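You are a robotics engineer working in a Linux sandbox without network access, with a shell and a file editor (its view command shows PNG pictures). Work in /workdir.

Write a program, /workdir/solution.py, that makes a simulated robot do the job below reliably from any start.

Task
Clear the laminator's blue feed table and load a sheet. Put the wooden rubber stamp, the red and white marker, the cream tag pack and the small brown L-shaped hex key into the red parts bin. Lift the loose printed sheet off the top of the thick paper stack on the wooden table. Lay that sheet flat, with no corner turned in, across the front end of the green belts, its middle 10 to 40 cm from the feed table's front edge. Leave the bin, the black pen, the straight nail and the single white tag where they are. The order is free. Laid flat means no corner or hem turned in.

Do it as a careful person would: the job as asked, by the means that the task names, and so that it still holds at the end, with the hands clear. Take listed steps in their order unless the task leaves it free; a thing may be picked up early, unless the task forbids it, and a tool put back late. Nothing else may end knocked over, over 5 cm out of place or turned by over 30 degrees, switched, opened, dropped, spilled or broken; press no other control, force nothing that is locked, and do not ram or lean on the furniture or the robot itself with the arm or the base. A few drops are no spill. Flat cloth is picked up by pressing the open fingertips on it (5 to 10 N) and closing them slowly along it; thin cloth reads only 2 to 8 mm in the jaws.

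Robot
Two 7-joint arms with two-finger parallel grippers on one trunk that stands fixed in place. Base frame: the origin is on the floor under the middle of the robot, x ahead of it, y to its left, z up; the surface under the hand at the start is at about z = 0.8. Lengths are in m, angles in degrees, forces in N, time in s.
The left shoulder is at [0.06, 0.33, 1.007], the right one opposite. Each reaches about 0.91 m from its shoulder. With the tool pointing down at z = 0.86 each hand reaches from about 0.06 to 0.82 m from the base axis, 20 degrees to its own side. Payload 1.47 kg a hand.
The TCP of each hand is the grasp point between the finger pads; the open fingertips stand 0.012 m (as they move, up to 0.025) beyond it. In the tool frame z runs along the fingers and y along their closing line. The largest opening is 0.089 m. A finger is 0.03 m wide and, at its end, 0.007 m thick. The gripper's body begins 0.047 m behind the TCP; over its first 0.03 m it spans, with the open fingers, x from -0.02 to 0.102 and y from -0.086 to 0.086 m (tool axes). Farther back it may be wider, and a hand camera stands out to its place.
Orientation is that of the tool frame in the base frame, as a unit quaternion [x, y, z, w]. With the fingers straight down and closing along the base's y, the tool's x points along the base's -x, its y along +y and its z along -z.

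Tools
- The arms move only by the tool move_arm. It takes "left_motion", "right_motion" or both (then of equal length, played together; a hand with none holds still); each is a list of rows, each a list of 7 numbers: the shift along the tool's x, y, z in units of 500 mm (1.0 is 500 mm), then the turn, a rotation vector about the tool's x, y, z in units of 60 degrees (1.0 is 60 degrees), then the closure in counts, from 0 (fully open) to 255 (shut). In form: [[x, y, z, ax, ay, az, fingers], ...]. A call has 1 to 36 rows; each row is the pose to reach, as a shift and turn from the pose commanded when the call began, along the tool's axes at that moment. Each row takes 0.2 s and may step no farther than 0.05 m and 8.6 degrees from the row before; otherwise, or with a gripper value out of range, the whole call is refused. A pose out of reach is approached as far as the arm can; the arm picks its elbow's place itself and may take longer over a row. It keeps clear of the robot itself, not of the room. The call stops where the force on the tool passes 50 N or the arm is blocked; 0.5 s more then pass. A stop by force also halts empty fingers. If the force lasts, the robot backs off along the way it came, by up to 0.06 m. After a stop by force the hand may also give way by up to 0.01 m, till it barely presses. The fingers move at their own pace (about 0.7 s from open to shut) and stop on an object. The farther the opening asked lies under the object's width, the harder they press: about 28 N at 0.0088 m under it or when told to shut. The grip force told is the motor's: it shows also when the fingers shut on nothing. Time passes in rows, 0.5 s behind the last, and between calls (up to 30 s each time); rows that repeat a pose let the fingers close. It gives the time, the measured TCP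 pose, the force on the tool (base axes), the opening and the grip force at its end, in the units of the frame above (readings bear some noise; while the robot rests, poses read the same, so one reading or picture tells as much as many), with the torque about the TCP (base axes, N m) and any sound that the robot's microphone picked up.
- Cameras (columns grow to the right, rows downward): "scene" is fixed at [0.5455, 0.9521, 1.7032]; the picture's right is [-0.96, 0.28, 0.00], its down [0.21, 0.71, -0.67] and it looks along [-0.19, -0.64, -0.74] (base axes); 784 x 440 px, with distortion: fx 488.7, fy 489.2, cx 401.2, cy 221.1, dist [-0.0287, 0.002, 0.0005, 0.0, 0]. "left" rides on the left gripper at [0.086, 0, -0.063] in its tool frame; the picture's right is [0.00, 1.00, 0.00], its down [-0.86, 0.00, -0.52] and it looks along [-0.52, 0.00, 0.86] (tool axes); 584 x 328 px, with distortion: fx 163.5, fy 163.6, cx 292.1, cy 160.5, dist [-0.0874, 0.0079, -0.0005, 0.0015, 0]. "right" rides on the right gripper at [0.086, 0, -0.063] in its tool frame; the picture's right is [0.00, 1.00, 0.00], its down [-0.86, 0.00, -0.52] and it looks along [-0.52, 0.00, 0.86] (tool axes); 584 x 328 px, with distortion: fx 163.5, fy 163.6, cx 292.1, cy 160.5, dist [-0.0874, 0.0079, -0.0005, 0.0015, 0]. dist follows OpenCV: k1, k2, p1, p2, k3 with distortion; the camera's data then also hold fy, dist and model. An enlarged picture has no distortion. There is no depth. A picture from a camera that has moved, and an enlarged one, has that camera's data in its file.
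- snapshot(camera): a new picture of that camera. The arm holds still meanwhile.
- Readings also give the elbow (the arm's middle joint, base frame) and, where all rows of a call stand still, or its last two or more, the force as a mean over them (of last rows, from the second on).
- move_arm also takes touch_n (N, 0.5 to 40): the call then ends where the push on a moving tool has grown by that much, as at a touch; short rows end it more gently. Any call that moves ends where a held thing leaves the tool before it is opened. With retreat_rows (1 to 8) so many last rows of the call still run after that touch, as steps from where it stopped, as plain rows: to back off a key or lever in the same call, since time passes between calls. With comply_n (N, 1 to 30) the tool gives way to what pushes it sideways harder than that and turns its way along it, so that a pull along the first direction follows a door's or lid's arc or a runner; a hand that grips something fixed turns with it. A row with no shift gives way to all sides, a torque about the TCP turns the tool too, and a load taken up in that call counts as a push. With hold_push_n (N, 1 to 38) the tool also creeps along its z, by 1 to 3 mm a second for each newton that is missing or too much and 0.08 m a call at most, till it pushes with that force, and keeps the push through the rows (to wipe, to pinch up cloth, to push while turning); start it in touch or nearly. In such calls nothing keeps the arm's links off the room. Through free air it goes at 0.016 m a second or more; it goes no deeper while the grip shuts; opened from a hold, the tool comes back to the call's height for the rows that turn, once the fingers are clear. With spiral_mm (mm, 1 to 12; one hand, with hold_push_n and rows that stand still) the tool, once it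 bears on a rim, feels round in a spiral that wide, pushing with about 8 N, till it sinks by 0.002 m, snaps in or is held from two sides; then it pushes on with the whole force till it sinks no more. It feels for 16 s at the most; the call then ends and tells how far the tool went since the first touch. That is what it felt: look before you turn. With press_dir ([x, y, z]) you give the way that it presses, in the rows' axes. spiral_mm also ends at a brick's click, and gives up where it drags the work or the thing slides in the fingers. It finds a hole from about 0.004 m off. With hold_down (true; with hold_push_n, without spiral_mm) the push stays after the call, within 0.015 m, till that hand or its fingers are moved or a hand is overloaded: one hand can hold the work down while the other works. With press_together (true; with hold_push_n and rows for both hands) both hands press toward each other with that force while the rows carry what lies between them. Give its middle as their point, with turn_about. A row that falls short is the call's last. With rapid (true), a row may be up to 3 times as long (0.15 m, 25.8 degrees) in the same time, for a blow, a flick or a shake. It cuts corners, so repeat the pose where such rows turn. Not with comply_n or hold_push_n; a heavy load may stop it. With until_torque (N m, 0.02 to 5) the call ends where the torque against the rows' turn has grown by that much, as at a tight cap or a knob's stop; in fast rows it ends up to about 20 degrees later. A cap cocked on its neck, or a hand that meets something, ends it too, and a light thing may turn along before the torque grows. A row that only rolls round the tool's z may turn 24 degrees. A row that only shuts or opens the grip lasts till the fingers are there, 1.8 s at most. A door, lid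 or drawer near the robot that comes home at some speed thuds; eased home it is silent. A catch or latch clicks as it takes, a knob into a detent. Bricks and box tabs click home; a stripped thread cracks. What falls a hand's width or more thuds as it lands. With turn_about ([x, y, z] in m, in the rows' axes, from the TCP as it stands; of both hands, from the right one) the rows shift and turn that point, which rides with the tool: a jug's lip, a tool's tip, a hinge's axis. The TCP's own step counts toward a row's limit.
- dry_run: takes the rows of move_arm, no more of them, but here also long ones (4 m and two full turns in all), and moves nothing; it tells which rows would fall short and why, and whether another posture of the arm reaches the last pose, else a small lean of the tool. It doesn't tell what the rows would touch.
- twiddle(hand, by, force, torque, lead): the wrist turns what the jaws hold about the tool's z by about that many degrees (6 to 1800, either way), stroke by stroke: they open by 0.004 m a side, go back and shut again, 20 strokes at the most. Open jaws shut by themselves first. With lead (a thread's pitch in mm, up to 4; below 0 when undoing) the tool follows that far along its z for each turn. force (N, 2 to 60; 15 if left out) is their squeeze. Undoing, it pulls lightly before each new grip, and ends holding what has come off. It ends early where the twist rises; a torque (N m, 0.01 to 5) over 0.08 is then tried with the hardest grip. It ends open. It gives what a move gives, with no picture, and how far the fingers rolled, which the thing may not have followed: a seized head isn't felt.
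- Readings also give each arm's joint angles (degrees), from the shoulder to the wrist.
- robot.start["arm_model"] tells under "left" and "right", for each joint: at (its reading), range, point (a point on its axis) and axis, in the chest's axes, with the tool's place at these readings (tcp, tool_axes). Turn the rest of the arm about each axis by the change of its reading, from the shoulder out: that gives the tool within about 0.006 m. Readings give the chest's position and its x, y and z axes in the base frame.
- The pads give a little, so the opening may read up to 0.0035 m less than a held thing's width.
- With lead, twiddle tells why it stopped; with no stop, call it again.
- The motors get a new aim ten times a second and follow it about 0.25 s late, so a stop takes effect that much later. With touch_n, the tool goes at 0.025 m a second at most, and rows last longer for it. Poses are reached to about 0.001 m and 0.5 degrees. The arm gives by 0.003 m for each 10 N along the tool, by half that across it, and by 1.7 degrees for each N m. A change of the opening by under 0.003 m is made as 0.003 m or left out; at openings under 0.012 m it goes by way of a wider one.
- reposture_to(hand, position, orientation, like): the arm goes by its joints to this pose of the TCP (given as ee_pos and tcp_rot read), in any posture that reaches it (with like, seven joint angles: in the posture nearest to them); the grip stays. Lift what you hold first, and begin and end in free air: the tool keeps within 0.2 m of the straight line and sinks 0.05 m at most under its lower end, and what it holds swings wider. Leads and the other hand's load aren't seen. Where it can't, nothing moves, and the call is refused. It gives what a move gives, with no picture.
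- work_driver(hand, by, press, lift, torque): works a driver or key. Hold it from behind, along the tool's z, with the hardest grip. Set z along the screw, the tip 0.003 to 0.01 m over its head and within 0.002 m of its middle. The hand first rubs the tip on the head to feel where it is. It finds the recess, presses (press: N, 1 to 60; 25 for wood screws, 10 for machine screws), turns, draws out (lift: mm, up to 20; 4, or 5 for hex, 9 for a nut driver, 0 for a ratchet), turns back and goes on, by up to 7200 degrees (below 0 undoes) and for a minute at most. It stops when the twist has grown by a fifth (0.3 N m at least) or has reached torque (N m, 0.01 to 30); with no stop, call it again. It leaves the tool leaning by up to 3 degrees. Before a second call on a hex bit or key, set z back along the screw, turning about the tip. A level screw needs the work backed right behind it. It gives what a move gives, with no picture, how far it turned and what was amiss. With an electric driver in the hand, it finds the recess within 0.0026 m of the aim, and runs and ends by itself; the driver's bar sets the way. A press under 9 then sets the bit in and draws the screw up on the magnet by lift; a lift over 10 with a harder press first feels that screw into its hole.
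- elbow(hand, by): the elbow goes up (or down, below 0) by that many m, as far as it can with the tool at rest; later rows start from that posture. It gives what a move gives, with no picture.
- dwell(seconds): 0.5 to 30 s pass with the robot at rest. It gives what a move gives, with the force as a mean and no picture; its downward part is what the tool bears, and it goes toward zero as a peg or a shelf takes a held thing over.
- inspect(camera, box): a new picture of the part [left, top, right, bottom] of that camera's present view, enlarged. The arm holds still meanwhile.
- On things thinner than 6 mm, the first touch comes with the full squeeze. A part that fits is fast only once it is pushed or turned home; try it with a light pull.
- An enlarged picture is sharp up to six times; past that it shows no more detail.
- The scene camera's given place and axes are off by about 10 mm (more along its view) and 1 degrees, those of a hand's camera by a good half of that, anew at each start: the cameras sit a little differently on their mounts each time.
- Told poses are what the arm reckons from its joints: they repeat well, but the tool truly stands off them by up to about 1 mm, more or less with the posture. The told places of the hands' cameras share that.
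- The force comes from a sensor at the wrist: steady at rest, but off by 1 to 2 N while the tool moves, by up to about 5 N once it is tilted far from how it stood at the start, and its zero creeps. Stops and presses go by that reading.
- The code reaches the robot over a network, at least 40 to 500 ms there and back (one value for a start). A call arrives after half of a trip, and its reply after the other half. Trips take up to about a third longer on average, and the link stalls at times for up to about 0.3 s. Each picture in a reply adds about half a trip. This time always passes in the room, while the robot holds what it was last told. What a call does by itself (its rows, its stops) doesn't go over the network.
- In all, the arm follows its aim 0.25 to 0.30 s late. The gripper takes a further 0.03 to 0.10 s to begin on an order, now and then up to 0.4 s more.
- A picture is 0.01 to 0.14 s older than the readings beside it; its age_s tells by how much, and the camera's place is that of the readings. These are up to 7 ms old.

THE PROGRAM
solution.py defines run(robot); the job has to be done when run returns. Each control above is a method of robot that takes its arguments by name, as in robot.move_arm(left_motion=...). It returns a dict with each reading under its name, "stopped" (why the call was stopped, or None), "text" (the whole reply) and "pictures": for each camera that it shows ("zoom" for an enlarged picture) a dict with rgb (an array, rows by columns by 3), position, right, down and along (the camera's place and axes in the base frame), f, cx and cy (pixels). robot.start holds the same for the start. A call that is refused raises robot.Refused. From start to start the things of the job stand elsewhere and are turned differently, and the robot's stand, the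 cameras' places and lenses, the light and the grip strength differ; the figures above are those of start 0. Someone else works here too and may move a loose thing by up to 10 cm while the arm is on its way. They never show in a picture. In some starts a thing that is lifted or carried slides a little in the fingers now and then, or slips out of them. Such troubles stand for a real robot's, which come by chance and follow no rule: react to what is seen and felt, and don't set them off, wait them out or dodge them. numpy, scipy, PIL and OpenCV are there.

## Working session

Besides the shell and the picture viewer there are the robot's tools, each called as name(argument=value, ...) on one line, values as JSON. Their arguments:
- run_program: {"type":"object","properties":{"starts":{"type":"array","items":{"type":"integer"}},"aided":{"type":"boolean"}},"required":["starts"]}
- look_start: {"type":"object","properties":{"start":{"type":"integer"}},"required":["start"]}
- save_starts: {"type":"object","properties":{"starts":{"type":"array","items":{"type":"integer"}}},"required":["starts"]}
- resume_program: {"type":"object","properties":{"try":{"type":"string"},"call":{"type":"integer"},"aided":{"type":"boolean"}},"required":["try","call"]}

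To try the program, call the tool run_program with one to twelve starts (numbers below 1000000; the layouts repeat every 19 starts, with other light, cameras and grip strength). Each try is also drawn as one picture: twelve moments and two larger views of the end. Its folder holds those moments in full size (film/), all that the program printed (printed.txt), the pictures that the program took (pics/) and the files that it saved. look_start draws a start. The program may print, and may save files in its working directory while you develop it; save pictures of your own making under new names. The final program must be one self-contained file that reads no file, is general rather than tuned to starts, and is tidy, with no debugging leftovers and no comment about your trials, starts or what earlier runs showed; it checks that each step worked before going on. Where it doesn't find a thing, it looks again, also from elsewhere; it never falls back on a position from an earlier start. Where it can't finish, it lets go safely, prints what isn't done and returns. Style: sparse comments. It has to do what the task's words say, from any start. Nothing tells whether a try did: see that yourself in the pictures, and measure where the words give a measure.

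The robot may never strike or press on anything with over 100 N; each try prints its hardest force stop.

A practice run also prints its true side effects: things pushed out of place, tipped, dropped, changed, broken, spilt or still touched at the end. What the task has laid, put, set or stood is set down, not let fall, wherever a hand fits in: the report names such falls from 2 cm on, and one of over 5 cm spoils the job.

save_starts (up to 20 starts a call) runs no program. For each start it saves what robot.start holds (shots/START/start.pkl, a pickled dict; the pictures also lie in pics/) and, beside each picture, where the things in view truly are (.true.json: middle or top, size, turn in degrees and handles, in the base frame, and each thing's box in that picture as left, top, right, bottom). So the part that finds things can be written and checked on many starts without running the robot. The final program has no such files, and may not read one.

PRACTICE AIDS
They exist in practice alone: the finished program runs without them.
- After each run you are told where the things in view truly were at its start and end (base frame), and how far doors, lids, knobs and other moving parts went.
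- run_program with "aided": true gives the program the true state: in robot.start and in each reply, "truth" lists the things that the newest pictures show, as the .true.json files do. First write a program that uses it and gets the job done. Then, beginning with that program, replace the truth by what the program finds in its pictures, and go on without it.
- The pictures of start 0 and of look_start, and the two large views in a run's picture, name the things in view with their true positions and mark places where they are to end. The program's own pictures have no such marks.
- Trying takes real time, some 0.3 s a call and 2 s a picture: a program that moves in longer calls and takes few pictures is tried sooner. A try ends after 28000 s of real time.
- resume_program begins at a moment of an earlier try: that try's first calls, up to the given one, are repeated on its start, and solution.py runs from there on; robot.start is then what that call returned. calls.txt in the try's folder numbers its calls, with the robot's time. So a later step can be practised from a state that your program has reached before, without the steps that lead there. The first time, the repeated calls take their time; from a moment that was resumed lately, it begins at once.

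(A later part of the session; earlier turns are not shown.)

```bash
cd /workdir && cat src/f_job.py src/z_run.py
```

```text
# ---------------------------------------------------------------- the workplace

THINGS = {"hex key": [KEYS[1]], "marker": [MARKER], "tag pack": [PACK, PACK_ON_SIDE, PACK_ON_END], "stamp": [STAMP, STAMP_ON_SIDE, STAMP_ON_END]}
# Looks at the table, in its own frame: TCP, camera side, pitch, and the patches (x range, y range) to enlarge.
LOOKS = [((0.27, -0.06, 1.12), -90, 20, [((0.05, 0.49), (-0.36, -0.12)), ((0.05, 0.49), (-0.18, 0.06))]),
         ((0.27, 0.08, 1.12), 90, 20, [((0.05, 0.49), (0.02, 0.26))])]
MORE_LOOKS = [((0.14, 0.0, 1.12), 0, 25, [((0.16, 0.58), (-0.37, 0.05)), ((0.16, 0.58), (-0.05, 0.37))]),
              ((0.42, -0.2, 1.1), -50, 30, [((0.42, 0.8), (-0.37, -0.1))]),
              ((0.45, 0.12, 1.12), 40, 30, [((0.42, 0.8), (0.1, 0.37))])]
BIN_LOOK = ((0.42, 0.0, 1.06), -10, 35)


class Workplace:
    """The robot, and what it has found out about the feed table and the bin."""

    def __init__(self, robot):
        self.robot = robot
        self.left, self.right = Arm(robot, "left"), Arm(robot, "right")
        self.eye = Eye(self.left)
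        self.front = self.middle = self.bin = None

    def at(self, x, y, z):
        return np.array([self.front + x, self.middle + y, z])

    def patch(self, x, y, z=(TABLE, TABLE + 0.02)):
        return block(x, y, z) + self.at(0, 0, 0)

    def rise(self, arm, height=1.0):
        if arm.p[2] < height:
            arm.move([*arm.p[:2], height])

    def stand(self, spot, yaw, pitch):
        """Brings the left hand to a place to look from; empty fingers open on the way."""
        self.rise(self.left)
        if self.left.width:
            self.left.width = OPEN
        pose = self.at(*spot), facing(yaw, pitch)
        if not self.left.move(*pose) or (yaw == -90 and abs(self.left.read("joint angles")[2]) > 35):
            self.left.reposture(*pose, like=[20, -10, 0, 105, 0, 85, yaw])
        print("   stand", yaw, self.left.read("joint angles"), self.left.read("elbow"))  #dbg

    def let_go(self):
        """Sets down what the left hand may hold, opens it a little and lifts it."""
        arm = self.left
        if not arm.width and arm.read("opening") > 0.0008:
            arm.move([*arm.p[:2], TABLE + 0.025], touch_n=2)
        arm.grip(min(arm.read("opening") + 0.012, OPEN))
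        self.rise(arm)

    def look(self, points=None, held=()):
        view = self.eye.look(points)
        view.hand += held
        return colours(view, self.eye.white)

    def find_table(self):
        pictures = self.robot.start["pictures"]
        found = rough_table(View(pictures["left"])) or rough_table(View(pictures["right"]))
        self.right.move([0.3, -0.5, 1.25])
        self.left.reposture([0.42, 0.15, 1.24], facing(-90, 20), like=[30, -10, 0, 100, 0, 90, -50])
        for y, yaw in ((0.15, -90), (0.3, -90), (0.0, -90), (0.1, 90)):
            if found is None:
                self.left.move([0.35, y, 1.25], facing(yaw, 10))
                found = rough_table(self.eye.look())
        if found is None:
            raise Trouble("the feed table is not in sight")
        self.front, self.middle = found

        views = []
        for spot, yaw, pitch in (((0.25, 0.0, 0.99), -150, 0), LOOKS[0][:3], BIN_LOOK, ((0.15, -0.05, 1.25), 0, 20),
                                 ((0.25, -0.05, 0.98), 60, 10), LOOKS[1][:3]):
            self.stand(spot, yaw, pitch)
            views.append(self.eye.look())
        self.eye.white = table_white(views, *found)
        self.eye.mount, self.middle = calibrate(views, self.eye.white, *found)
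        self.front = front_edge([views[1], views[-1]], self.front, self.middle)
        print("table", self.front, self.middle, self.eye.mount * 1000, self.eye.white)  #dbg
        self.bin = self.spot_bin([colours(view, self.eye.white) for view in views[1:4]])

    def spot_bin(self, views):
        found = find_shape(views, BIN, lambda pose: pose[0] > self.front + 0.2 and abs(pose[1] - self.middle) < 0.35)
        if found is None:
            raise Trouble("the parts bin is not in sight")
        return found[0]

    def measure_bin(self, held=list):
        """Measures the bin's place anew and returns the picture; `held` gives the bulk of what the hand holds."""
        self.stand(*BIN_LOOK)
        view = self.look(BIN.boxes(self.bin + [0, 0, 0.015, 0])[0], held())
        view.votes["red"][view.classes["wood"] | view.classes["cream"] | view.cover(self.contents(), 0.02)] = 0
        pose = refine([view], BIN, self.bin, 0.004)[0]
        print("   bin", pose, likeness([view], BIN, pose))  #dbg
        self.bin = pose if likeness([view], BIN, pose) > 0.3 else self.spot_bin([self.look(None, held())])
        return view

    def contents(self):
        return [placed(block((-0.05, 0.05), (-0.08, 0.09), (0.0, 0.02)), self.bin)]


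def run(robot):
    import sys; sys.stdout = open("log.txt", "w", 1); np.set_printoptions(precision=4, suppress=True, linewidth=200)  #dbg
    place = Workplace(robot)
    undone = ["the table is not cleared", "the sheet is not laid"]
    try:
        place.find_table()
        undone[:1] = Clearing(place).run()
        undone[-1:] = Loading(place).run()
    except (Trouble, robot.Refused) as trouble:
        print(f"Stopped: {trouble}.")
        place.let_go()
    place.rise(place.left, 1.1)
    print("Not done: " + "; ".join(undone) + "." if undone else "Done.")
```

```bash
cd /workdir && cat src/g_clear.py
```

```text
# ---------------------------------------------------------------- clearing the table

class Clearing:
    """Moves the four loose things into the bin with the left hand."""

    def __init__(self, place):
        self.place, self.arm = place, place.left
        self.lying = {}             # shape and pose of what is on the table
        self.stored = {}            # the same for what is in the bin, in the bin's frame
        self.set_down = set()       # what was let go in the bin, or shows there and nowhere else
        self.failed = []            # shape and pose of each pick that failed

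    def on_table(self, points, wide=False):
        x, y = points[..., 0] - self.place.front, points[..., 1] - self.place.middle
        bin_x, bin_y = np.moveaxis(abs(points[..., :2] - self.place.bin[:2]), -1, 0)
        return (x > 0.02) & (y > -0.37) & (y < (0.37 if wide else 0.245)) & ((bin_x > 0.075) | (bin_y > 0.118))

    def on_plate(self, points):
        x, y = points[..., 0] - self.place.front, points[..., 1] - self.place.middle
        return self.on_table(points) & (x > 0.096) & (y < 0.238) & (y > -0.35)

    def in_bin(self, points):
        inside = abs((points[..., :2] - self.place.bin[:2]) @ turn("Z", self.place.bin[3])[:2, :2])
        return (inside[..., 0] < 0.066) & (inside[..., 1] < 0.106)

    def bin_contents(self, besides=None):
        return [(shape, pose + self.place.bin) for name, (shape, pose) in self.stored.items() if name != besides]

    def neighbours(self, name):
        return [(shape.bulk, pose) for other, (shape, pose) in self.lying.items() if other != name and not shape.thin]

    def obstacles(self, name):
        return self.neighbours(name) + [(BIN.bulk, self.place.bin), fixtures(self.place.front, self.place.middle)]

    def failures(self, shape, pose):
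        """How many picks failed for this way of lying at this place."""
        return sum(other is shape and np.linalg.norm(at[:2] - pose[:2]) < 0.015 for other, at in self.failed)

    def recognise(self, views, name, area, wide):
        """A thing's way of lying and its pose within an area (x0, y0, x1, y1), or None."""
        if name == "hex key":
            others = [box for other, (shape, pose) in self.lying.items() if other != name for box in shape.boxes(pose)]
            least = 0.75 if name in self.set_down else 0.3
            return find_key(views, area, others + BIN.boxes(self.place.bin), self.on_plate, TABLE, least)
        for view in views:
            view.votes["red"][view.cover(BIN.boxes(self.place.bin), 0.005)] = 0

        def allowed(pose):
            return self.on_table(pose, wide) and area[0] < pose[0] < area[2] and area[1] < pose[1] < area[3]

        found = [(shape, *match) for shape in THINGS[name] if (match := find_shape(views, shape, allowed))]
        return min(found, key=lambda item: (self.failures(*item[:2]) // 2, -item[2]))[:2] if found else None

    def survey(self):
        """Finds what lies on the table, and looks from more places for what should be there."""
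        place, views = self.place, []
        area = [*place.at(0.02, -0.37, 0)[:2], *place.at(0.8, 0.37, 0)[:2]]
        for looks in (LOOKS[::-1] if self.arm.R[1, 0] > 0 else LOOKS, MORE_LOOKS):
            for spot, yaw, pitch, patches in looks:
                place.stand(spot, yaw, pitch)
                views += [place.look(place.patch(*patch)) for patch in patches]
            self.lying = {}
            for name in reversed(THINGS):
                found = self.recognise(views, name, area, looks is MORE_LOOKS)
                if found:
                    self.lying[name] = found
            print("survey", {name: (shape.name, pose) for name, (shape, pose) in self.lying.items()})  #dbg
            if all(name in self.lying or name in self.set_down for name in THINGS):
                break
        for name in set(self.lying) - self.set_down:
            self.stored.pop(name, None)
        self.set_down = set(self.stored)

    def check_bin(self, name):
        """Looks into the bin and notes where the thing has come to rest, if it shows there."""
        place, view = self.place, self.place.measure_bin()
        shape, noted = self.stored.get(name, (THINGS[name][0], np.array([0, 0, BIN_FLOOR - TABLE, 0])))
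        noted = noted + place.bin
        others = [box for other, pose in self.bin_contents(name) if not other.thin for box in other.boxes(pose)]
        if shape.thin:
            area = np.r_[place.bin[:2] - 0.13, place.bin[:2] + 0.13]
            shape, pose = find_key([view], area, others, self.in_bin, BIN_FLOOR, 0.5) or (shape, None)
        elif shape is MARKER:
            barrel = view.cover(place.contents(), 0.02) & ~view.cover(others, 0.0) & (view.votes["white"] > 0)
            pose = patch_pose(view, barrel, shape, BIN_FLOOR)
            if pose is not None:
                pose[3] = noted[3] + wrap(pose[3] - noted[3], 180)
                pose[:3] = placed(np.array([0.02, 0, 0]), pose)
        else:
            shown = view.cover(place.contents(), 0.08) & (view.votes[next(iter(shape.parts))] > 0)
            pose = patch_pose(view, shown, shape, noted[2])
        print("   in bin", name, pose, noted)  #dbg
        if pose is not None and self.in_bin(pose):
            self.stored[name] = shape, pose - place.bin

    def plan(self, name, seed, grip=None, blocked=()):
        (shape, pose), around = self.lying[name], self.obstacles(name)
        if grip:
            options = [grip]
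        elif shape.thin:
            kinds = key_grips(shape, pose, around, self.place.middle, self.on_plate)
            options = [kinds[self.failures(shape, pose) % len(kinds)]]
            print("   key grips", [k.note for k in kinds], options[0].note, round(1000 * (pose[1] - self.place.middle)), round(pose[3]))  #dbg
        else:
            options = [Grip(shape.grip[0], shape.grip[0] + spare) for spare in (0.018, 0.011)]
        for grip in options:
            plan = plan_transfer(shape, pose, around, self.place.bin, self.bin_contents(name) + list(blocked), grip, seed)
            if plan.room > 0.004:
                break
        return plan

    def choose(self, tries):
        """The first thing that no other one hems in; those that failed often come last."""
        plans = {}
        for name in sorted((name for name in THINGS if name in self.lying and tries[name] < 9), key=lambda name: tries[name] // 3):
            plans[name] = plan = self.plan(name, tries[name])
            if plan.room > -0.004 and plan.grip.room(self.lying[name][1], self.neighbours(name)) > 0.004:
                return name, plan
        return max(plans.items(), key=lambda item: item[1].room, default=(None, None))

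    def check_hold(self, name, plan, complaint="slipped out"):
        least = 0.001 if plan.shape.thin else plan.grip.width - 0.006
        if not least < self.arm.read("opening") < plan.grip.width + 0.006:
            raise Trouble(f"the {name} {complaint}")

    def held(self, plan):
        axes = self.arm.R @ plan.grip.axes.T
        return [(box - plan.grip.point) @ axes.T + self.arm.p for box in plan.shape.boxes(np.zeros(4))]

    def hover(self, name, plan):
        if plan.room < -0.006:
            raise Trouble(f"there is no room for the hand round the {name}")
        p, R = plan.grip.on(self.lying[name][1])
        self.place.rise(self.arm)
        self.arm.width = plan.grip.gape
        if not self.arm.follow([([*p[:2], max(p[2] + 0.1, 0.985)], R), (p + 0.07 * UP, R)]):
            raise Trouble(f"cannot get over the {name}")

    def aim(self, name, plan):
        """Brings the hand over a thing and measures it from close by; returns a plan that suits how it lies."""
        self.hover(name, plan)
        for seed in (1, 2):
            shape, pose = self.lying[name]
            view = self.place.look(np.vstack(shape.boxes(pose))[:, None] + block((-0.02, 0.02), (-0.02, 0.02), (0,)))
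            found = self.recognise([view], name, np.r_[pose[:2] - 0.075, pose[:2] + 0.075], True)
            print("close", name, found and (found[1] - pose) * [1000, 1000, 1000, 1], found and found[0] is not shape and found[0].name or "")  #dbg
            if not found:
                raise Trouble(f"the {name} is no longer where it lay")
            self.set_down.discard(name)
            self.stored.pop(name, None)
            twist = 0 if shape.round else wrap(found[1][3] - pose[3], 180 if name == "tag pack" else 360)
            if found[0] is shape and np.linalg.norm(found[1][:2] - pose[:2]) < (0.003 if shape.thin else 0.012) and abs(twist) < 12:
                self.lying[name] = shape, np.r_[found[1][:3], pose[3] + twist]
                break
            self.lying[name] = found
            plan = self.plan(name, seed)
            if plan.grip.room(self.lying[name][1], self.neighbours(name)) < 0.002:
                raise Trouble(f"the {name} lies too close to something else")
            self.hover(name, plan)
        return plan

    def pick(self, name, plan):
        arm, thin = self.arm, plan.shape.thin
        p, R = plan.grip.on(self.lying[name][1])
        arm.move(p + 0.05 * UP, R, touch_n=6)
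        if not arm.reply["stopped"] and arm.move(p + 0.004 * UP, touch_n=6):
            arm.move(p - (0.014 if thin else 0) * UP, step=0.001, touch_n=3)
        print("   down", arm.p - p, arm.read("wrist_force"))  #dbg
        if arm.p[2] > p[2] + 0.004:
            raise Trouble(f"the fingers met something beside the {name}")
        if thin:
            # The pads only reach so thin a thing while the fingertips bear on the table.
            arm.play([(arm.p, arm.R)] * 4, hold_push_n=7)
            for width in (*np.arange(plan.grip.gape - 0.01, 0.035, -0.01), 0.0):
                arm.grip(width, hold_push_n=7)
        else:
            if arm.reply["stopped"]:
                arm.move([*p[:2], arm.p[2] + 0.001], R)
            arm.grip(0.0)
        print("   gripped", arm.p - p, arm.read("opening"), arm.read("wrist_force"))  #dbg
        self.check_hold(name, plan, "was missed")

    def lift(self, name, plan):
        p, R = plan.grip.on(self.lying[name][1])
        for height, step in ((0.02, 0.01), (BIN_RIM + 0.02 - TABLE, 0.03)):
            self.arm.move(p + height * UP, R, step)
            self.check_hold(name, plan)
        print("   lifted", self.arm.read("opening"), self.arm.read("joint angles"), self.arm.read("elbow"))  #dbg

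    def shift(self, name, plan):
        """Moves the key, just clear of the table, to where it can be gripped firmly."""
        arm, (p, R) = self.arm, plan.grip.on(self.lying[name][1])
        end = p + plan.grip.way
        if arm.follow([(p + 0.008 * UP, R), (end + 0.008 * UP, R)], step=0.01):
            arm.move(end - 0.003 * UP, step=0.002, touch_n=3)
        print("   shifted", end - p, arm.read("opening"))  #dbg
        arm.grip(arm.read("opening") + 0.012)
        self.place.rise(arm)

    def rake(self, name):
        """Pushes a hemmed-in thing into the open with the shut fingers; False if no stroke gives it more room."""
        arm, (shape, pose) = self.arm, self.lying[name]
        stroke = plan_stroke(shape, pose, self.obstacles(name), self.on_plate)
        if stroke is None:
            return False
        start, end, R = stroke
        self.place.rise(arm)
        arm.width = 0.0
        if arm.follow([([*start[:2], 0.985], R), (start + 0.09 * UP, R)]) and arm.move(start, touch_n=4):
            arm.move(end, touch_n=8)
            print("   raked", arm.p - end, arm.read("wrist_force"))  #dbg
            arm.move(arm.p + 0.008 * (start - end) / np.linalg.norm(start - end) + 0.003 * UP, step=0.01)
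        print("   rake", name, start, end - start, R[:, 0], R[:, 2], arm.read("joint angles"))  #dbg
        self.place.rise(arm)
        arm.width = OPEN
        return True

    def bin_is_there(self, plan):
        view = self.place.look(None, self.held(plan))
        view.votes["red"][view.cover(self.place.contents(), 0.02)] = 0
        print("   over bin", likeness([view], BIN, self.place.bin), self.arm.read("joint angles"), self.arm.read("elbow"))  #dbg
        return likeness([view], BIN, self.place.bin) > 0.1

    def put(self, name, plan):
        arm, shape, blocked = self.arm, plan.shape, []
        for attempt in range(4):
            p, R = plan.release
            top = p + plan.lift * UP
            there = arm.follow([([*arm.p[:2], max(arm.p[2], top[2] + 0.005)], arm.R), (top + 0.005 * UP, R)], step=0.03)
            self.check_hold(name, plan)
            if there and self.bin_is_there(plan):
                if arm.move(p + 0.012 * UP, touch_n=5):
                    arm.move(p - plan.drop * UP, step=0.002, touch_n=3)
                print("   put", arm.p - p, arm.read("opening"), arm.read("wrist_force"))  #dbg
                self.check_hold(name, plan)
                if arm.p[2] < p[2] + 0.022:
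                    arm.grip(max(arm.read("opening"), plan.grip.width) + AJAR)
                    self.stored[name] = shape, plan.rest + [0, 0, max(arm.p[2] - p[2] + plan.drop, 0), 0] - self.place.bin
                    self.set_down.add(name)
                    arm.move(arm.p + 0.03 * UP, step=0.008)
                    arm.move(top + 0.02 * UP, R)
                    return
                blocked.append((shape, plan.rest))
            self.place.measure_bin(lambda: self.held(plan))
            self.check_hold(name, plan)
            plan = self.plan(name, attempt + 1, plan.grip, blocked)
        p, R = plan.grip.on(self.lying[name][1])
        arm.follow([([*p[:2], 1.0], R), (p + 0.06 * UP, R)])
        raise Trouble(f"there is no way down into the bin for the {name}")

    def run(self):
        """Returns what is left undone."""
        tries, strokes = dict.fromkeys(THINGS, 0), dict.fromkeys(THINGS, 0)
        while True:
            self.survey()
            name, plan = self.choose(tries)
            if name is None:
                return [f"the {name} is not in the bin" for name in THINGS if name not in self.stored]
            hemmed_in = plan.room < 0.002 * tries[name] - 0.004 and not plan.shape.thin
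            if hemmed_in and strokes[name] < 2 + tries[name] and name not in self.set_down and self.rake(name):
                strokes[name] += 1
                continue
            tries[name] += 1
            try:
                plan = self.aim(name, plan)
                self.pick(name, plan)
                if plan.grip.way is not None:
                    self.shift(name, plan)
                    continue
                self.lift(name, plan)
                self.put(name, plan)
            except Trouble as trouble:
                print(f"Trying again: {trouble}.")
                self.failed.append(self.lying[name])
                self.place.let_go()
            self.check_bin(name)
```

```bash
cd /workdir && cat src/h_load.py src/d_sheet.py src/e_plan.py
```

```text
# ---------------------------------------------------------------- loading the sheet

STACK_LOOKS = [((0.25, 0.3, 1.3), 0, 20), ((0.2, 0.4, 1.32), 0, 30), ((0.22, 0.42, 1.3), 50, 30)]
BELT_LOOKS = [((0.2, 0.0, 1.18), 0, 30), ((0.27, -0.06, 1.15), -90, 20)]
LAST_DIP = 62


def dipped(dip, yaw=0.0):
    """Tool axes for holding the sheet: the fingers point toward +y and dip below the level."""
    return turn("ZX", yaw, 90 - dip) @ facing(0)


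class Loading:
    """Takes the sheet by the end that overhangs the stack and lays it on the belts with the left hand."""

    def __init__(self, place):
        self.place, self.arm = place, place.left

    def goal(self):
        """The sheet's place: well onto the belts, short of the bin, and where the hand still reaches its end."""
        place = self.place
        pose = np.r_[place.at(0.245, -0.008, TABLE), 90.0]
        pose[0] = max(min(pose[0], BIN.boxes(place.bin)[0][:, 0].min() - WIDTH / 2 - 0.025), place.front + 0.13)
        while pose[0] > place.front + 0.17 and reach_left(*self.arc(pose)[-1]) < 0.008:
            pose[0] -= 0.005
        return pose

    def arc(self, goal):
        """Poses that tip the hanging sheet over its far edge till it lies; it stays nearly taut, so it cannot curl under."""
        poses = []
        for angle in (85, 75, 60, 45, 30, 15, 5):
            chord = (LENGTH - 0.002 - 0.014 * (1 - angle / 90)) * turn("X", -angle) @ [0, -1, 0]
            poses.append((goal[:3] + [0, LENGTH / 2, 0] + chord, dipped(np.clip(angle + 40, LAST_DIP, 80))))
        return poses

    def find_edge(self):
        for look in STACK_LOOKS:
            self.place.stand(*look)
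            edge = sheet_edge(self.place.look(), self.place.front, self.place.middle)
            print("edge", edge)  #dbg
            if edge is not None:
                return edge
        raise Trouble("the sheet is not in sight on the stack")

    def check_hold(self, complaint="slipped out"):
        if not 0.0006 < self.arm.read("opening") < 0.005:
            raise Trouble(f"the sheet {complaint}")

    def pinch(self, edge):
        arm, place, R = self.arm, self.place, dipped(0, edge[3] - 90)
        arm.width = 0.045
        arm.move(place.at(0.22, 0.1, 1.15), facing(0))
        arm.reposture(place.at(0.22, 0.15, 1.15), R, like=[20, 0, 0, 110, -70, 115, 40])
        if not arm.move(edge[:3] - 0.07 * R[:, 2], R):
            raise Trouble("cannot get to the sheet's edge")
        if not arm.move(edge[:3], touch_n=3):
            arm.move(arm.p - 0.006 * R[:, 2], R)
        arm.grip(0.0)
        print("   pinched", arm.p - edge[:3], arm.read("opening"), arm.read("wrist_force"))  #dbg
        self.check_hold("was missed")

    def lay(self, goal):
        arm, x = self.arm, goal[0] - self.place.front
        arm.move(arm.p + 0.04 * UP, step=0.012)
        self.check_hold()
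        lift = [(self.place.at(x, y, z), dipped(dip)) for y, z, dip in ((0.32, 1.3, 0), (0.27, 1.45, 0), (0.17, 1.43, 0))]
        hang = [(self.place.at(x, y, z), dipped(dip)) for y, z, dip in ((0.15, 1.33, 25), (0.17, 1.275, 65))]
        for poses, step in ((lift, 0.025), (hang, 0.02), (self.arc(goal), 0.018)):
            arm.follow(poses, step)
            print("   sheet", arm.p - poses[-1][0], arm.read("opening"), arm.read("joint angles"))  #dbg
            self.check_hold()
        if arm.p[2] > TABLE + 0.06:
            raise Trouble("the hand does not get down with the sheet")
        arm.grip(0.03)
        arm.move(arm.p + [0, -0.025, 0.01], dipped(80), step=0.006)
        arm.move([*arm.p[:2], 1.0], facing(0))

    def back_off(self):
        """Takes the hand away from the stack, or sets the sheet's edge down if it still holds it."""
        arm = self.arm
        if arm.R[2, 2] > -0.3 and arm.p[2] < 1.1:
            arm.grip(0.045)
            arm.move(arm.p - 0.08 * arm.R[:, 2])
            arm.move(self.place.at(0.22, 0.15, 1.15))
        else:
            self.place.let_go()
        arm.move(self.place.at(0.22, 0.1, 1.15), facing(0))

    def find_laid(self):
        """Pose of the sheet if it lies spread out on the feed table, or None."""
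        place, views = self.place, []
        for look in BELT_LOOKS:
            place.stand(*look)
            views.append(place.look(place.patch((0.0, 0.5), (-0.37, 0.33))))
            found = find_shape(views, SHEET, lambda pose: pose[0] > place.front and abs(pose[1] - place.middle) < 0.3)
            print("laid", found, found and likeness(views, SHEET, found[0]))  #dbg
            if found:
                return np.r_[found[0][:3], 90 + wrap(found[0][3] - 90, 180)]
        return None

    def lies_well(self, pose):
        corners = SHEET.boxes(pose)[0]
        return (0.12 < pose[0] - self.place.front < 0.36 and abs(pose[3] - 90) < 10 and abs(pose[1] - self.place.middle) < 0.06
                and corners[:, 1].max() < self.place.middle + 0.255)

    def slide(self, pose, goal):
        """Shifts the lying sheet with the open fingertips."""
        arm, twist = self.arm, goal[3] - pose[3]
        p, R = pose[:3] + fingertip(OPEN) * UP, facing(-twist / 2)
        arm.move(p + 0.12 * UP, R)
        arm.move(p - 0.006 * UP, touch_n=4)
        if arm.p[2] < p[2] + 0.01:
            arm.move([*goal[:2], arm.p[2]], turn("Z", twist) @ R, step=0.006, hold_push_n=6)
        self.place.rise(arm)

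    def run(self):
        """Returns what is left undone."""
        pose = None
        for _ in range(6):
            if pose is not None:
                self.slide(pose, self.goal())
            else:
                edge = self.find_edge()
                try:
                    self.pinch(edge)
                    self.lay(self.goal())
                except Trouble as trouble:
                    print(f"Trying again: {trouble}.")
                    self.back_off()
            pose = self.find_laid()
            if pose is not None and self.lies_well(pose):
                return []
        return ["the sheet does not lie flat across the belts"]


# ---------------------------------------------------------------- the sheet

WIDTH, LENGTH = 0.312, 0.457
SHEET = Shape("sheet", {"cream": [block((-0.218, 0.218), (-0.142, 0.142), (0.001,))]},
              [((-LENGTH / 2, LENGTH / 2), (-WIDTH / 2, WIDTH / 2), 0.001)])


def sheet_edge(view, front, middle):
    """Middle of the near edge of the sheet on the stack and the heading of its length, or None."""
    xs, ys, guess = front + np.arange(-0.15, 0.6, 0.002), middle + np.arange(0.2, 1.0, 0.002), TABLE + 0.24
    light = view.overhead(view.balanced[..., :2].mean(-1), xs, ys, guess)
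    hidden = view.overhead(~view.hidden, xs, ys, guess) < 0.99
    paper = ndi.binary_fill_holes(ndi.binary_closing(light > 0.85 * np.percentile(light, 90), iterations=2))
    for pixels in blobs(ndi.binary_opening(paper, iterations=8), 24000)[:1]:
        corners = cv2.boxPoints(cv2.minAreaRect(pixels))[:, ::-1] * 0.002 + [xs[0], ys[0]]
        near, far = corners[np.argsort(corners[:, 1])].reshape(2, 2, 2).mean(1)
        pose = np.r_[near, guess, heading(far - near)]
        half = np.linalg.norm(np.diff(corners[np.argsort(corners[:, 1])[:2]], axis=0)) / 2
        across, along = np.linspace(-0.8, 0.8, 30) * half, np.linspace(0.02, 0.2, 30)
        rims = [rim(view, placed(np.c_[u + 0 * v, v + 0 * u, 0 * u * v], pose), turn("Z", pose[3] + out)[:, 0])
                for u, v, out in ((0, across, 180), (along, half, 90), (along, -half, -90))]
        if min(map(len, rims)) < 8:
            return None
        end, left, right = rims
        angle = pose[3] - np.degrees(np.arctan(theilslopes(*((end - pose[:3]) @ turn("Z", pose[3]))[:, :2].T)[0]))
        end, left, right = (np.median(points @ turn("Z", angle), 0) for points in rims)
        scale = WIDTH / (left[1] - right[1])
        if 0.8 < scale < 1.25:
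            return np.r_[view.p + scale * (turn("Z", angle) @ [end[0], (left[1] + right[1]) / 2, guess] - view.p), angle]
    return None


def rim(view, points, outward):
    """Where the light falls most steeply on the way out past each point."""
    shifts = np.arange(-0.025, 0.025, 0.0005)
    lines = points[:, None] + shifts[:, None] * outward
    uv = view.project(lines).astype(np.float32)
    light, seen = (cv2.remap(image.astype(np.float32), uv[..., 0], uv[..., 1], cv2.INTER_LINEAR)
                   for image in (view.balanced[..., 1], ~view.hidden))
    steepest = ndi.gaussian_filter1d(light, 2, axis=1, order=1).argmin(1)
    return lines[np.arange(len(points)), steepest][seen.min(1) > 0.99]


# ---------------------------------------------------------------- planning

AJAR = 0.008
BIN_FLOOR, BIN_RIM = TABLE + 0.004, TABLE + 0.126
BIN_WALLS = [((s * inner, s * 0.4), (-0.118, 0.4), top) for s in (-1, 1) for inner, top in ((0.068, 0.04), (0.07, 0.126))]
BIN_WALLS += [((s * 0.062, s * 0.4), (-0.118, -0.11), 0.126) for s in (-1, 1)]
BIN_WALLS += [((-0.4, 0.4), (0.099, 0.4), 0.126), ((-0.4, 0.4), (-0.4, -0.108), 0.065)]


def clearance(points, obstacles, most=0.05):
    """Least distance of each set of points from boxes that stand on the table, given as (bulk, pose)."""
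    least = np.full(len(points), most, np.float32)
    x, y, z = np.ascontiguousarray(np.moveaxis(points, -1, 0), np.float32)
    for bulk, pose in obstacles:
        px, py, pz, c, s = np.float32([*pose[:3], np.cos(np.radians(pose[3])), np.sin(np.radians(pose[3]))])
        u, v = (x - px) * c + (y - py) * s, (y - py) * c - (x - px) * s
        for xs, ys, top in bulk:
            du, dv = (abs(w - (a + b) / 2) - abs(b - a) / 2 for w, (a, b) in ((u, xs), (v, ys)))
            least = np.minimum(least, np.maximum(np.maximum(du, dv), z - (pz + top)).min(1))
    return least


def reach_left(p, R, side="left"):
    """What is left of the arm's reach and of the wrist's roll at tool poses, the lesser, as a length."""
    along = R[..., 2]
    wrist = p - 0.247 * along - SHOULDER[side]
    ahead = (wrist * along).sum(-1)
    stretch = np.hypot(ahead, np.linalg.norm(wrist - ahead[..., None] * along, axis=-1) - 0.076)
    roll = abs(wrap(heading(R[..., 0]) - heading(p - SHOULDER[side])))
    return np.minimum(0.646 - stretch, (150 - roll) * 0.001)


def carry(points, p, R):
    return p[:, None] + points @ R.transpose(0, 2, 1)


@dataclass
class Grip:
    """The opening on a thing and before it is taken, and the TCP and tool axes in the thing's frame."""
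    width: float
    gape: float
    point: np.ndarray = None
    axes: np.ndarray = None
    way: np.ndarray = None          # for a weak grip: the way along the table to a better place

    def on(self, pose):
        return placed(self.point, pose), turn("Z", pose[3]) @ self.axes

    def room(self, pose, obstacles):
        p, R = self.on(pose)
        return clearance(carry(np.vstack(hand_parts(self.gape)), p[None], R[None]), obstacles)[0]


@dataclass
class Plan:
    """How a thing is gripped, and where the hand lets it go in the bin."""
    shape: Shape
    grip: Grip
    room: float                     # round the hand as it takes the thing
    release: tuple
    lift: float                     # height above the release at which all is clear of the rim
    drop: float                     # height of the release above the floor
    rest: np.ndarray                # the thing's pose in the bin


def grips(shape, spin, pitch, along):
    width, height = shape.grip
    R = facing(spin if shape.round else 180 * np.round(spin / 180), pitch)
    room = height - 0.0015 - 0.016 * abs(np.sin(np.radians(pitch)))
    depth = np.minimum(0.012, room / np.cos(np.radians(pitch)))
    return np.c_[along, 0 * along, height + 0 * along] + R[..., 2] * (depth - fingertip(width))[:, None], R


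def key_grips(shape, pose, around, middle, allowed):
    """The best grip of each kind on the key, the best first. Only the one over its bend is firm enough to carry it."""
    def on_belt(points):
        return 0.023 - abs(placed(points, pose)[:, 1:2] - middle - BELTS).min(1)

    legs, short_leg, options = np.vstack(shape.parts["brown"]), shape.parts["brown"][1], {}
    for spin in range(-180, 180, 10):
        R, crosswise = facing(spin), abs(wrap(spin, 180)) > 45
        along, across = (legs @ R[:, :2]).T
        for shift in np.arange(along.min() - 0.005, along.max() + 0.006, 0.003):
            off = along - shift
            low, high = across[abs(off) < 0.019].min(), across[abs(off) < 0.019].max()
            touched = [(abs(off) < 0.013) & (abs(across - side) < 0.002) for side in (low, high)]
            if not all(side.any() for side in touched):
                continue
            centre, width = R[:, :2] @ [shift, (low + high) / 2], high - low + 0.003
            grip = Grip(width, width + 0.016, centre + (fingertip(width) + 0.0015) * UP, R)
            firm = not crosswise and abs(off[-len(short_leg):]).max() < 0.011
            # A fingertip that stands on a belt passes over a leg that lies beside the belt.
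            tips = block((-0.015, 0.015), np.linspace(-1, 1, 9) * (width / 2 + 0.011), (0,)) @ R.T + centre
            catch = max(-on_belt(tips).max(), min(on_belt(legs[side]).max() for side in touched), on_belt(legs.mean(0)[None])[0])
            p, S = grip.on(pose)
            room = min(grip.room(pose, around), reach_left(p, S), reach_left(p + 0.14 * UP, S), 0.006)
            worth = (room + 0.4 * np.clip(catch, -0.006, 0.005) + 0.01 * (firm and min(room, catch) > 0.002)
                     - 0.00005 * abs(wrap(spin, 90)) - 0.06 * max(abs(off[side].mean()) for side in touched)
                     - 0.000003 * abs(wrap(pose[3] + spin + 20)))
            grip.note = (int(firm), round(width * 1000), round(shift * 1000), spin, round(catch * 1000), round(room * 1000))  #dbg
            if firm or room > 0.001:
                options.setdefault((firm, crosswise, width > 0.04), []).append((worth, grip))
    kinds = []
    for (firm, *_), group in options.items():
        worth, grip = max(group, key=lambda option: option[0])
        grip.way = None if firm else way_onto_belt(shape, pose, grip, around, middle, allowed)
        kinds += [(worth, grip)] if firm or grip.way is not None else []
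    return [grip for _, grip in sorted(kinds, key=lambda option: -option[0])]


def way_onto_belt(shape, pose, grip, around, middle, allowed):
    """A short, free way along the table that brings the key's bend onto a belt in the open; or None."""
    p, R = grip.on(pose)
    foot, bend = placed(shape.foot(), pose), placed(shape.parts["brown"][1].mean(0), pose)
    moving = np.vstack([np.vstack(hand_parts(grip.gape)) @ R.T + p, foot])
    ways = block(np.arange(-0.12, 0.121, 0.02), middle + BELTS - bend[1], (0,))
    rooms = np.array([clearance(moving + k * ways[:, None], around) for k in np.linspace(0, 1, 12)])
    free = (rooms.min(0) > np.minimum(rooms[0] - 0.001, 0.004)) & allowed(foot + ways[:, None]).all(1)
    length, open_space = np.linalg.norm(ways, axis=1), clearance(foot + ways[:, None], around, 0.08)
    free &= (length > 0.01) & (open_space > 0.04) & (reach_left(p + ways, R) > 0)
    return ways[np.argmax(free + open_space - 0.3 * length)] if free.any() else None


def plan_transfer(shape, pose, around, bin_pose, stored, grip, seed):
    """Searches place and, if it is open, grip together for the most room round the hand and the least fall."""
    parts, foot = hand_parts(grip.gape), shape.foot()
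    open_hand, pads, loose_hand = np.vstack(parts), len(parts[0]) * 2, np.vstack(hand_parts(grip.width + AJAR))
    inside = [(other.bulk, at) for other, at in stored if not other.thin]
    walls = [(BIN_WALLS, bin_pose)]

    def judge(a):
        x, y, yaw, tilt, roll, drop = a[3:]
        n = len(x)
        q, S = grips(shape, *a[:3]) if grip.point is None else (np.tile(grip.point, (n, 1)), np.tile(grip.axes, (n, 1, 1)))
        p, R = placed(q, pose), turn("Z", pose[3]) @ S
        hand = carry(open_hand, p, R)
        picking = np.min([clearance(hand, around), hand[:, pads:, 2].min(1) - pose[2] - 0.004,
                          reach_left(p, R) + 0.003, reach_left(p + 0.14 * UP, R) + 0.003], 0)
        lying = turn("ZYX", yaw, tilt, roll)
        spot = placed(np.c_[x, y, np.full(n, BIN_FLOOR - TABLE)], bin_pose)
        p, R = spot + (lying @ q[..., None])[..., 0], lying @ S
        hand, thing = carry(loose_hand, p, R), carry(foot, spot, lying)
        raised = drop + BIN_FLOOR - np.minimum(hand[..., 2].min(1), thing[..., 2].min(1))
        p, hand, thing = p + raised[:, None] * UP, hand + raised[:, None, None] * UP, thing + raised[:, None, None] * UP
        lift = BIN_RIM + 0.02 - BIN_FLOOR - drop
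        margins = np.array([picking - 0.003, clearance(hand, walls + inside), clearance(thing, walls) - 0.004,
                            np.minimum(reach_left(p, R), reach_left(p + lift[:, None] * UP, R)),
                            clearance(thing, inside) + 0.004])
        squeeze = -margins / 0.004
        cost = (np.exp(squeeze.clip(max=1)) + 3 * (squeeze - 1).clip(0)).sum(0)
        cost += (raised / 0.03) ** 2 + (raised - 0.014).clip(0) * 40 + 1.2 * abs(y - shape.berth)
        cost += (a[1] / 110) ** 2 + 3 * abs(a[2]) + (shape.bulk[-1][2] / 0.078) ** 2 * (tilt ** 2 + roll ** 2) / 100
        plan_transfer.margins = margins[:, 0]  #dbg
        return cost, (q, S, picking, p, R, lift, np.c_[spot[:, :2], np.full(n, BIN_FLOOR), yaw])

    bounds = [(-269, 269), shape.pitch, shape.along, (-0.05, 0.05), (-0.09, 0.08), (-200, 200), (-35, 35), (-14, 14), (0, 0.04)]
    best = min((differential_evolution(lambda a: judge(a)[0], bounds, strategy="randtobest1bin", popsize=22, maxiter=100,
                                       tol=0.005, seed=3 * seed + k, polish=False, vectorized=True, updating="deferred")
                for k in range(3)), key=lambda found: found.fun).x
    q, S, room, p, R, lift, rest = (values[0] for values in judge(best[:, None])[1])
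    print("plan", shape.name, np.round(best * [1, 1, 1e3, 1e3, 1e3, 1, 1, 1, 1e3]), np.round(plan_transfer.margins * 1000), round(heading(S[:, 0])), round(grip.gape, 3))  #dbg
    return Plan(shape, Grip(grip.width, grip.gape, q, S, grip.way), room, (p, R), lift, best[-1], rest)


def plan_stroke(shape, pose, around, allowed):
    """Start, end and tool axes for the shut fingers to rake a thing into the open; or None."""
    foot, parts = placed(shape.foot(), pose), hand_parts(0)
    middle, lengths = (foot.min(0) + foot.max(0)) / 2, np.array([0.06, 0.09, 0.12, 0.16, 0.2, 0.24])
    leans = np.array([(0, 0), (12, 0), (-12, 0), (24, 0), (-24, 0), (36, 0), (0, 20), (0, -20), (0, 38), (0, -38)])
    yaw, lean, aside = (a.ravel() for a in np.meshgrid(np.arange(0, 360, 15), range(len(leans)), (-0.008, 0, 0.008)))
    R = facing(yaw) @ turn("YX", *leans[lean].T)
    hand = carry(np.vstack(parts), np.zeros((len(R), 3)), R)
    gap = min(0.4 * shape.bulk[0][2], 0.012)        # pushed too low, a thing would jam at a belt's edge
    height = hand[..., 2] - hand[..., 2].min(1, keepdims=True) + gap
    blade = np.ma.masked_array(hand, np.repeat(height[..., None] > 0.9 * shape.bulk[0][2], 3, 2))
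    options = []
    for ahead, across, _ in turn("Z", np.arange(0, 360, 15)).transpose(0, 2, 1):
        shifts = lengths[:, None] * ahead
        rooms = np.array([clearance(foot + k * shifts[:, None], around, 0.085) for k in np.linspace(0, 1, 7)])
        beyond = middle + shifts + 0.05 * ahead
        gains = rooms[-1] - rooms[0] - 0.1 * lengths
        gains *= (rooms.min(0) > rooms[0] - 0.003) & allowed(beyond) & (reach_left(beyond + 0.17 * UP, facing(0)) > 0)
        if gains.max() < 0.005:
            continue
        forward, sideways = (blade * ahead).sum(-1).max(1).data, (blade * across).sum(-1)
        left, right = sideways.max(1).data, sideways.min(1).data
        back = forward + ((middle - foot) @ ahead).max() + 0.005
        start = middle - back[:, None] * ahead + (aside - (left + right) / 2)[:, None] * across + (gap - hand[..., 2:].min(1)) * UP
        stroke = shifts[gains.argmax()] + 0.005 * ahead
        margin = np.min([clearance(hand + (start + k * stroke)[:, None], around) for k in np.linspace(0, 1, 4)]
                        + [clearance(hand + start[:, None], [(shape.bulk, pose)]) + 0.005,
                           height[:, 2 * len(parts[0]):].min(1) - 0.007,
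                           reach_left(start, R), reach_left(start + 0.14 * UP, R), reach_left(start + stroke, R)], 0)
        worth = (gains.max() + 4 * margin.clip(max=0.007) + (left - right).clip(max=0.03) - 1.5 * abs(aside)
                 - 0.0003 * abs(leans[lean]).sum(1))
        options += [(worth[k], start[k], start[k] + stroke, R[k]) for k in np.flatnonzero(margin > 0)]
    return max(options, key=lambda option: option[0])[1:] if options else None


def fixtures(front, middle):
    """The side guide, its clamps, and the wooden table with the stack."""
    bulk = [((0.15, 0.62), (0.246, 0.28), 0.05), ((0.2, 0.5), (0.25, 0.45), 0.075), ((-0.1, 1.0), (0.33, 1.0), 0.26)]
    return bulk, np.array([front, middle, TABLE, 0.0])
```

```bash
cd /workdir && cat dev/e17.py; echo ------; cat dev/e16.py; echo -----; cat dev/t27.py; echo ----; cat dev/sm.sh; cat dev/lg.sh; echo; cat dev/kin.py
```

```text
def run(robot):
    import sys; sys.stdout = open("log.txt", "w", 1); np.set_printoptions(precision=4, suppress=True, linewidth=200)
    place = Workplace(robot)
    count = [0]; real_play = Arm.play; real_rep = Arm.reposture
    def watch(self, what):
        count[0] += 1
        if self.side != "left": return
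        p, R = self.measured()
        line_ = f"W {count[0]} {what} t {self.reply['time_s']:.0f} tcp {p} wrist {p - 0.247 * R[:, 2]} elbow {self.read('elbow')} q {self.read('joint angles')}"
        if count[0] % 6 == 0 or count[0] < 12:
            T = robot.snapshot(camera="scene")["truth"]
            line_ += " SHEET " + str([t["centre"] for t in T if "sheet" in t["name"]])
        print(line_)
    def play(self, poses, **o):
        r = real_play(self, poses, **o); watch(self, "play"); return r
    def rep(self, *a, **o):
        r = real_rep(self, *a, **o); watch(self, "rep"); return r
    Arm.play = play; Arm.reposture = rep
    rng = np.random.default_rng(int(robot.start["pictures"]["left"]["rgb"].sum()))
    drops = dict.fromkeys(THINGS, 0)
    real = Clearing.put

    def put(self, name, plan):
        arm = self.arm
        if drops[name] < 1 and name != "hex key":
            drops[name] += 1
            p, R = plan.release
            top = p + (plan.lift + 0.005) * UP
            arm.move([*arm.p[:2], max(arm.p[2], top[2])])
            poses = arm.steps((arm.p, arm.R), (top, R), 0.03)
            far = [k for k, (q, S) in enumerate(poses) if q[0] < place.bin[0] - 0.09] or [0]
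            k = int(rng.integers(far[-1] * 2 // 3, far[-1] + 1))
            q, S = poses[k]
            arm.play(poses[:k + 1])
            arm.move(q, S @ turn("XY", *rng.normal(0, 10, 2)))
            arm.grip(arm.read("opening") + 0.012)
            arm.grip(0.0)
            raise Trouble(f"DROPPED {name} at {q}")
        real(self, name, plan)
    Clearing.put = put
    try:
        place.find_table()
        undone = Clearing(place).run()
    except (Trouble, robot.Refused) as trouble:
        undone = [f"Stopped: {trouble}."]
    print("Not done: " + "; ".join(undone) + "." if undone else "Done.")
    place.stand((0.3, 0.0, 1.25), 0, 20)
    for cam in ("scene", "left"):
        for t in robot.snapshot(camera=cam).get("truth", []):
            if t["name"] in ("hex key", "marker pen", "rubber stamp", "outsize tag pack", "parts bin"): print("END", cam, t["name"], t["centre"])
------


def run(robot):
    import sys; sys.stdout = open("log.txt", "w", 1); np.set_printoptions(precision=4, suppress=True, linewidth=200)
    place = Workplace(robot)
    rng = np.random.default_rng(int(robot.start["pictures"]["left"]["rgb"].sum()))
    drops = dict.fromkeys(THINGS, 0)
    real = Clearing.put

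    def put(self, name, plan):
        arm = self.arm
        if drops[name] < 1 and name != "hex key":
            drops[name] += 1
            p, R = plan.release
            top = p + (plan.lift + 0.005) * UP
            arm.move([*arm.p[:2], max(arm.p[2], top[2])])
            poses = arm.steps((arm.p, arm.R), (top, R), 0.03)
            far = [k for k, (q, S) in enumerate(poses) if q[0] < place.bin[0] - 0.09] or [0]
            k = int(rng.integers(far[-1] * 2 // 3, far[-1] + 1))
            q, S = poses[k]
            arm.play(poses[:k + 1])
            arm.move(q, S @ turn("XY", *rng.normal(0, 10, 2)))
            arm.grip(arm.read("opening") + 0.012)
            arm.grip(0.0)
            raise Trouble(f"DROPPED {name} at {q}")
        real(self, name, plan)
    Clearing.put = put
    try:
        place.find_table()
        undone = Clearing(place).run()
    except (Trouble, robot.Refused) as trouble:
        undone = [f"Stopped: {trouble}."]
    print("Not done: " + "; ".join(undone) + "." if undone else "Done.")
    place.stand((0.3, 0.0, 1.25), 0, 20)
    for cam in ("scene", "left"):
        for t in robot.snapshot(camera=cam).get("truth", []):
            if t["name"] in ("hex key", "marker pen", "rubber stamp", "outsize tag pack", "parts bin"): print("END", cam, t["name"], t["centre"])
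-----
import re,glob,numpy as np
for f in sorted(glob.glob('/workdir/runs/02[06]_*/log.txt')+glob.glob('/workdir/runs/03[12]_*/log.txt')):
    L=open(f).read().split('\n'); t=[l for l in L if l.startswith('table')][0].split(); front,mid=float(t[1]),float(t[2])
    edge=np.linspace([front+0.10,mid+0.342,1.048],[front+0.4,mid+0.403,1.048],30)
    edge=np.vstack([edge,np.linspace(edge[0],[front+0.01,mid+0.79,1.048],30)])
    best=[]
    for l in L:
        m=re.search(r'\[([-\d., ]+)\] \[([-\d., ]+)\]$',l)
        if m and any(k in l for k in('over bin','lifted','stand')):
            q=eval(m[1]); e=np.array(eval(m[2]))
            best.append((np.linalg.norm(edge-e,axis=1).min(),l.split()[0],e.round(2),q[2]))
    b=min(best,key=lambda b:b[0]); ed=[l for l in L if l.startswith('edge')]
    print(f.split('/')[-2],int(f.split('start')[1].split('/')[0])%19,round(front,2),round(mid,2),round(b[0],3),b[1:],ed[0][5:] if ed else '')
----
#!/bin/bash
# short summary of the logs of a run index
for d in /workdir/runs/$1_*; do echo "== $(basename $d)"; grep -E "Trying|Stopped|Not done|Done|short|Error|50 N|left the tool" $d/log.txt | cut -c1-${2:-170}; done
#!/bin/bash
grep -v "stand\|key qual\|  bin \[" /workdir/runs/$1/log.txt | sed "s/array(//g; s/  */ /g; s/('[a-z ]*', /(/g; s/0.801 *, //g; s/stopped in row [0-9]* (left hand): //; s/the force on the tool changed by as much as was asked; the c*/touch/" | cut -c1-${2:-230}

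import numpy as np, pickle
from scipy.spatial.transform import Rotation as Rot
from scipy.optimize import least_squares
S=pickle.load(open('/workdir/shots/0/start.pkl','rb'))
CH=np.array(S['chest position'])
def fk(hand,q,full=False):
    m=S['arm_model'][hand]; R=np.eye(3); t=np.zeros(3); pts=[]
    for a,p,q0,qq in zip(m['axis'],m['point'],m['at'],q):
        a=np.array(a);a=a/np.linalg.norm(a);p=np.array(p)
        pts.append(R@p+t+CH)
        Ri=Rot.from_rotvec(a*np.radians(qq-q0)).as_matrix()
        t=R@(p-Ri@p)+t; R=R@Ri
    P=R@np.array(m['tcp'])+t+CH; A=R@np.array(m['tool_axes']).T
    return (P,A,pts) if full else (P,A)
def ik(hand,p,R,q0,w=1e-4):
    m=S['arm_model'][hand]; lo,hi=np.array(m['range']).T
    def f(q):
        P,A=fk(hand,q)
        return np.r_[P-p,0.3*Rot.from_matrix(A@R.T).as_rotvec(),w*np.radians(q-q0)]
    r=least_squares(f,np.clip(q0,lo+2.1,hi-2.1),bounds=(lo+2,hi-2),x_scale=50)
    return r.x,np.linalg.norm(r.fun[:6])
def frame(z,x):
    z=np.array(z,float);z/=np.linalg.norm(z);x=np.array(x,float);x-=z*(x@z);x/=np.linalg.norm(x)
    return np.c_[x,np.cross(z,x),z]
```

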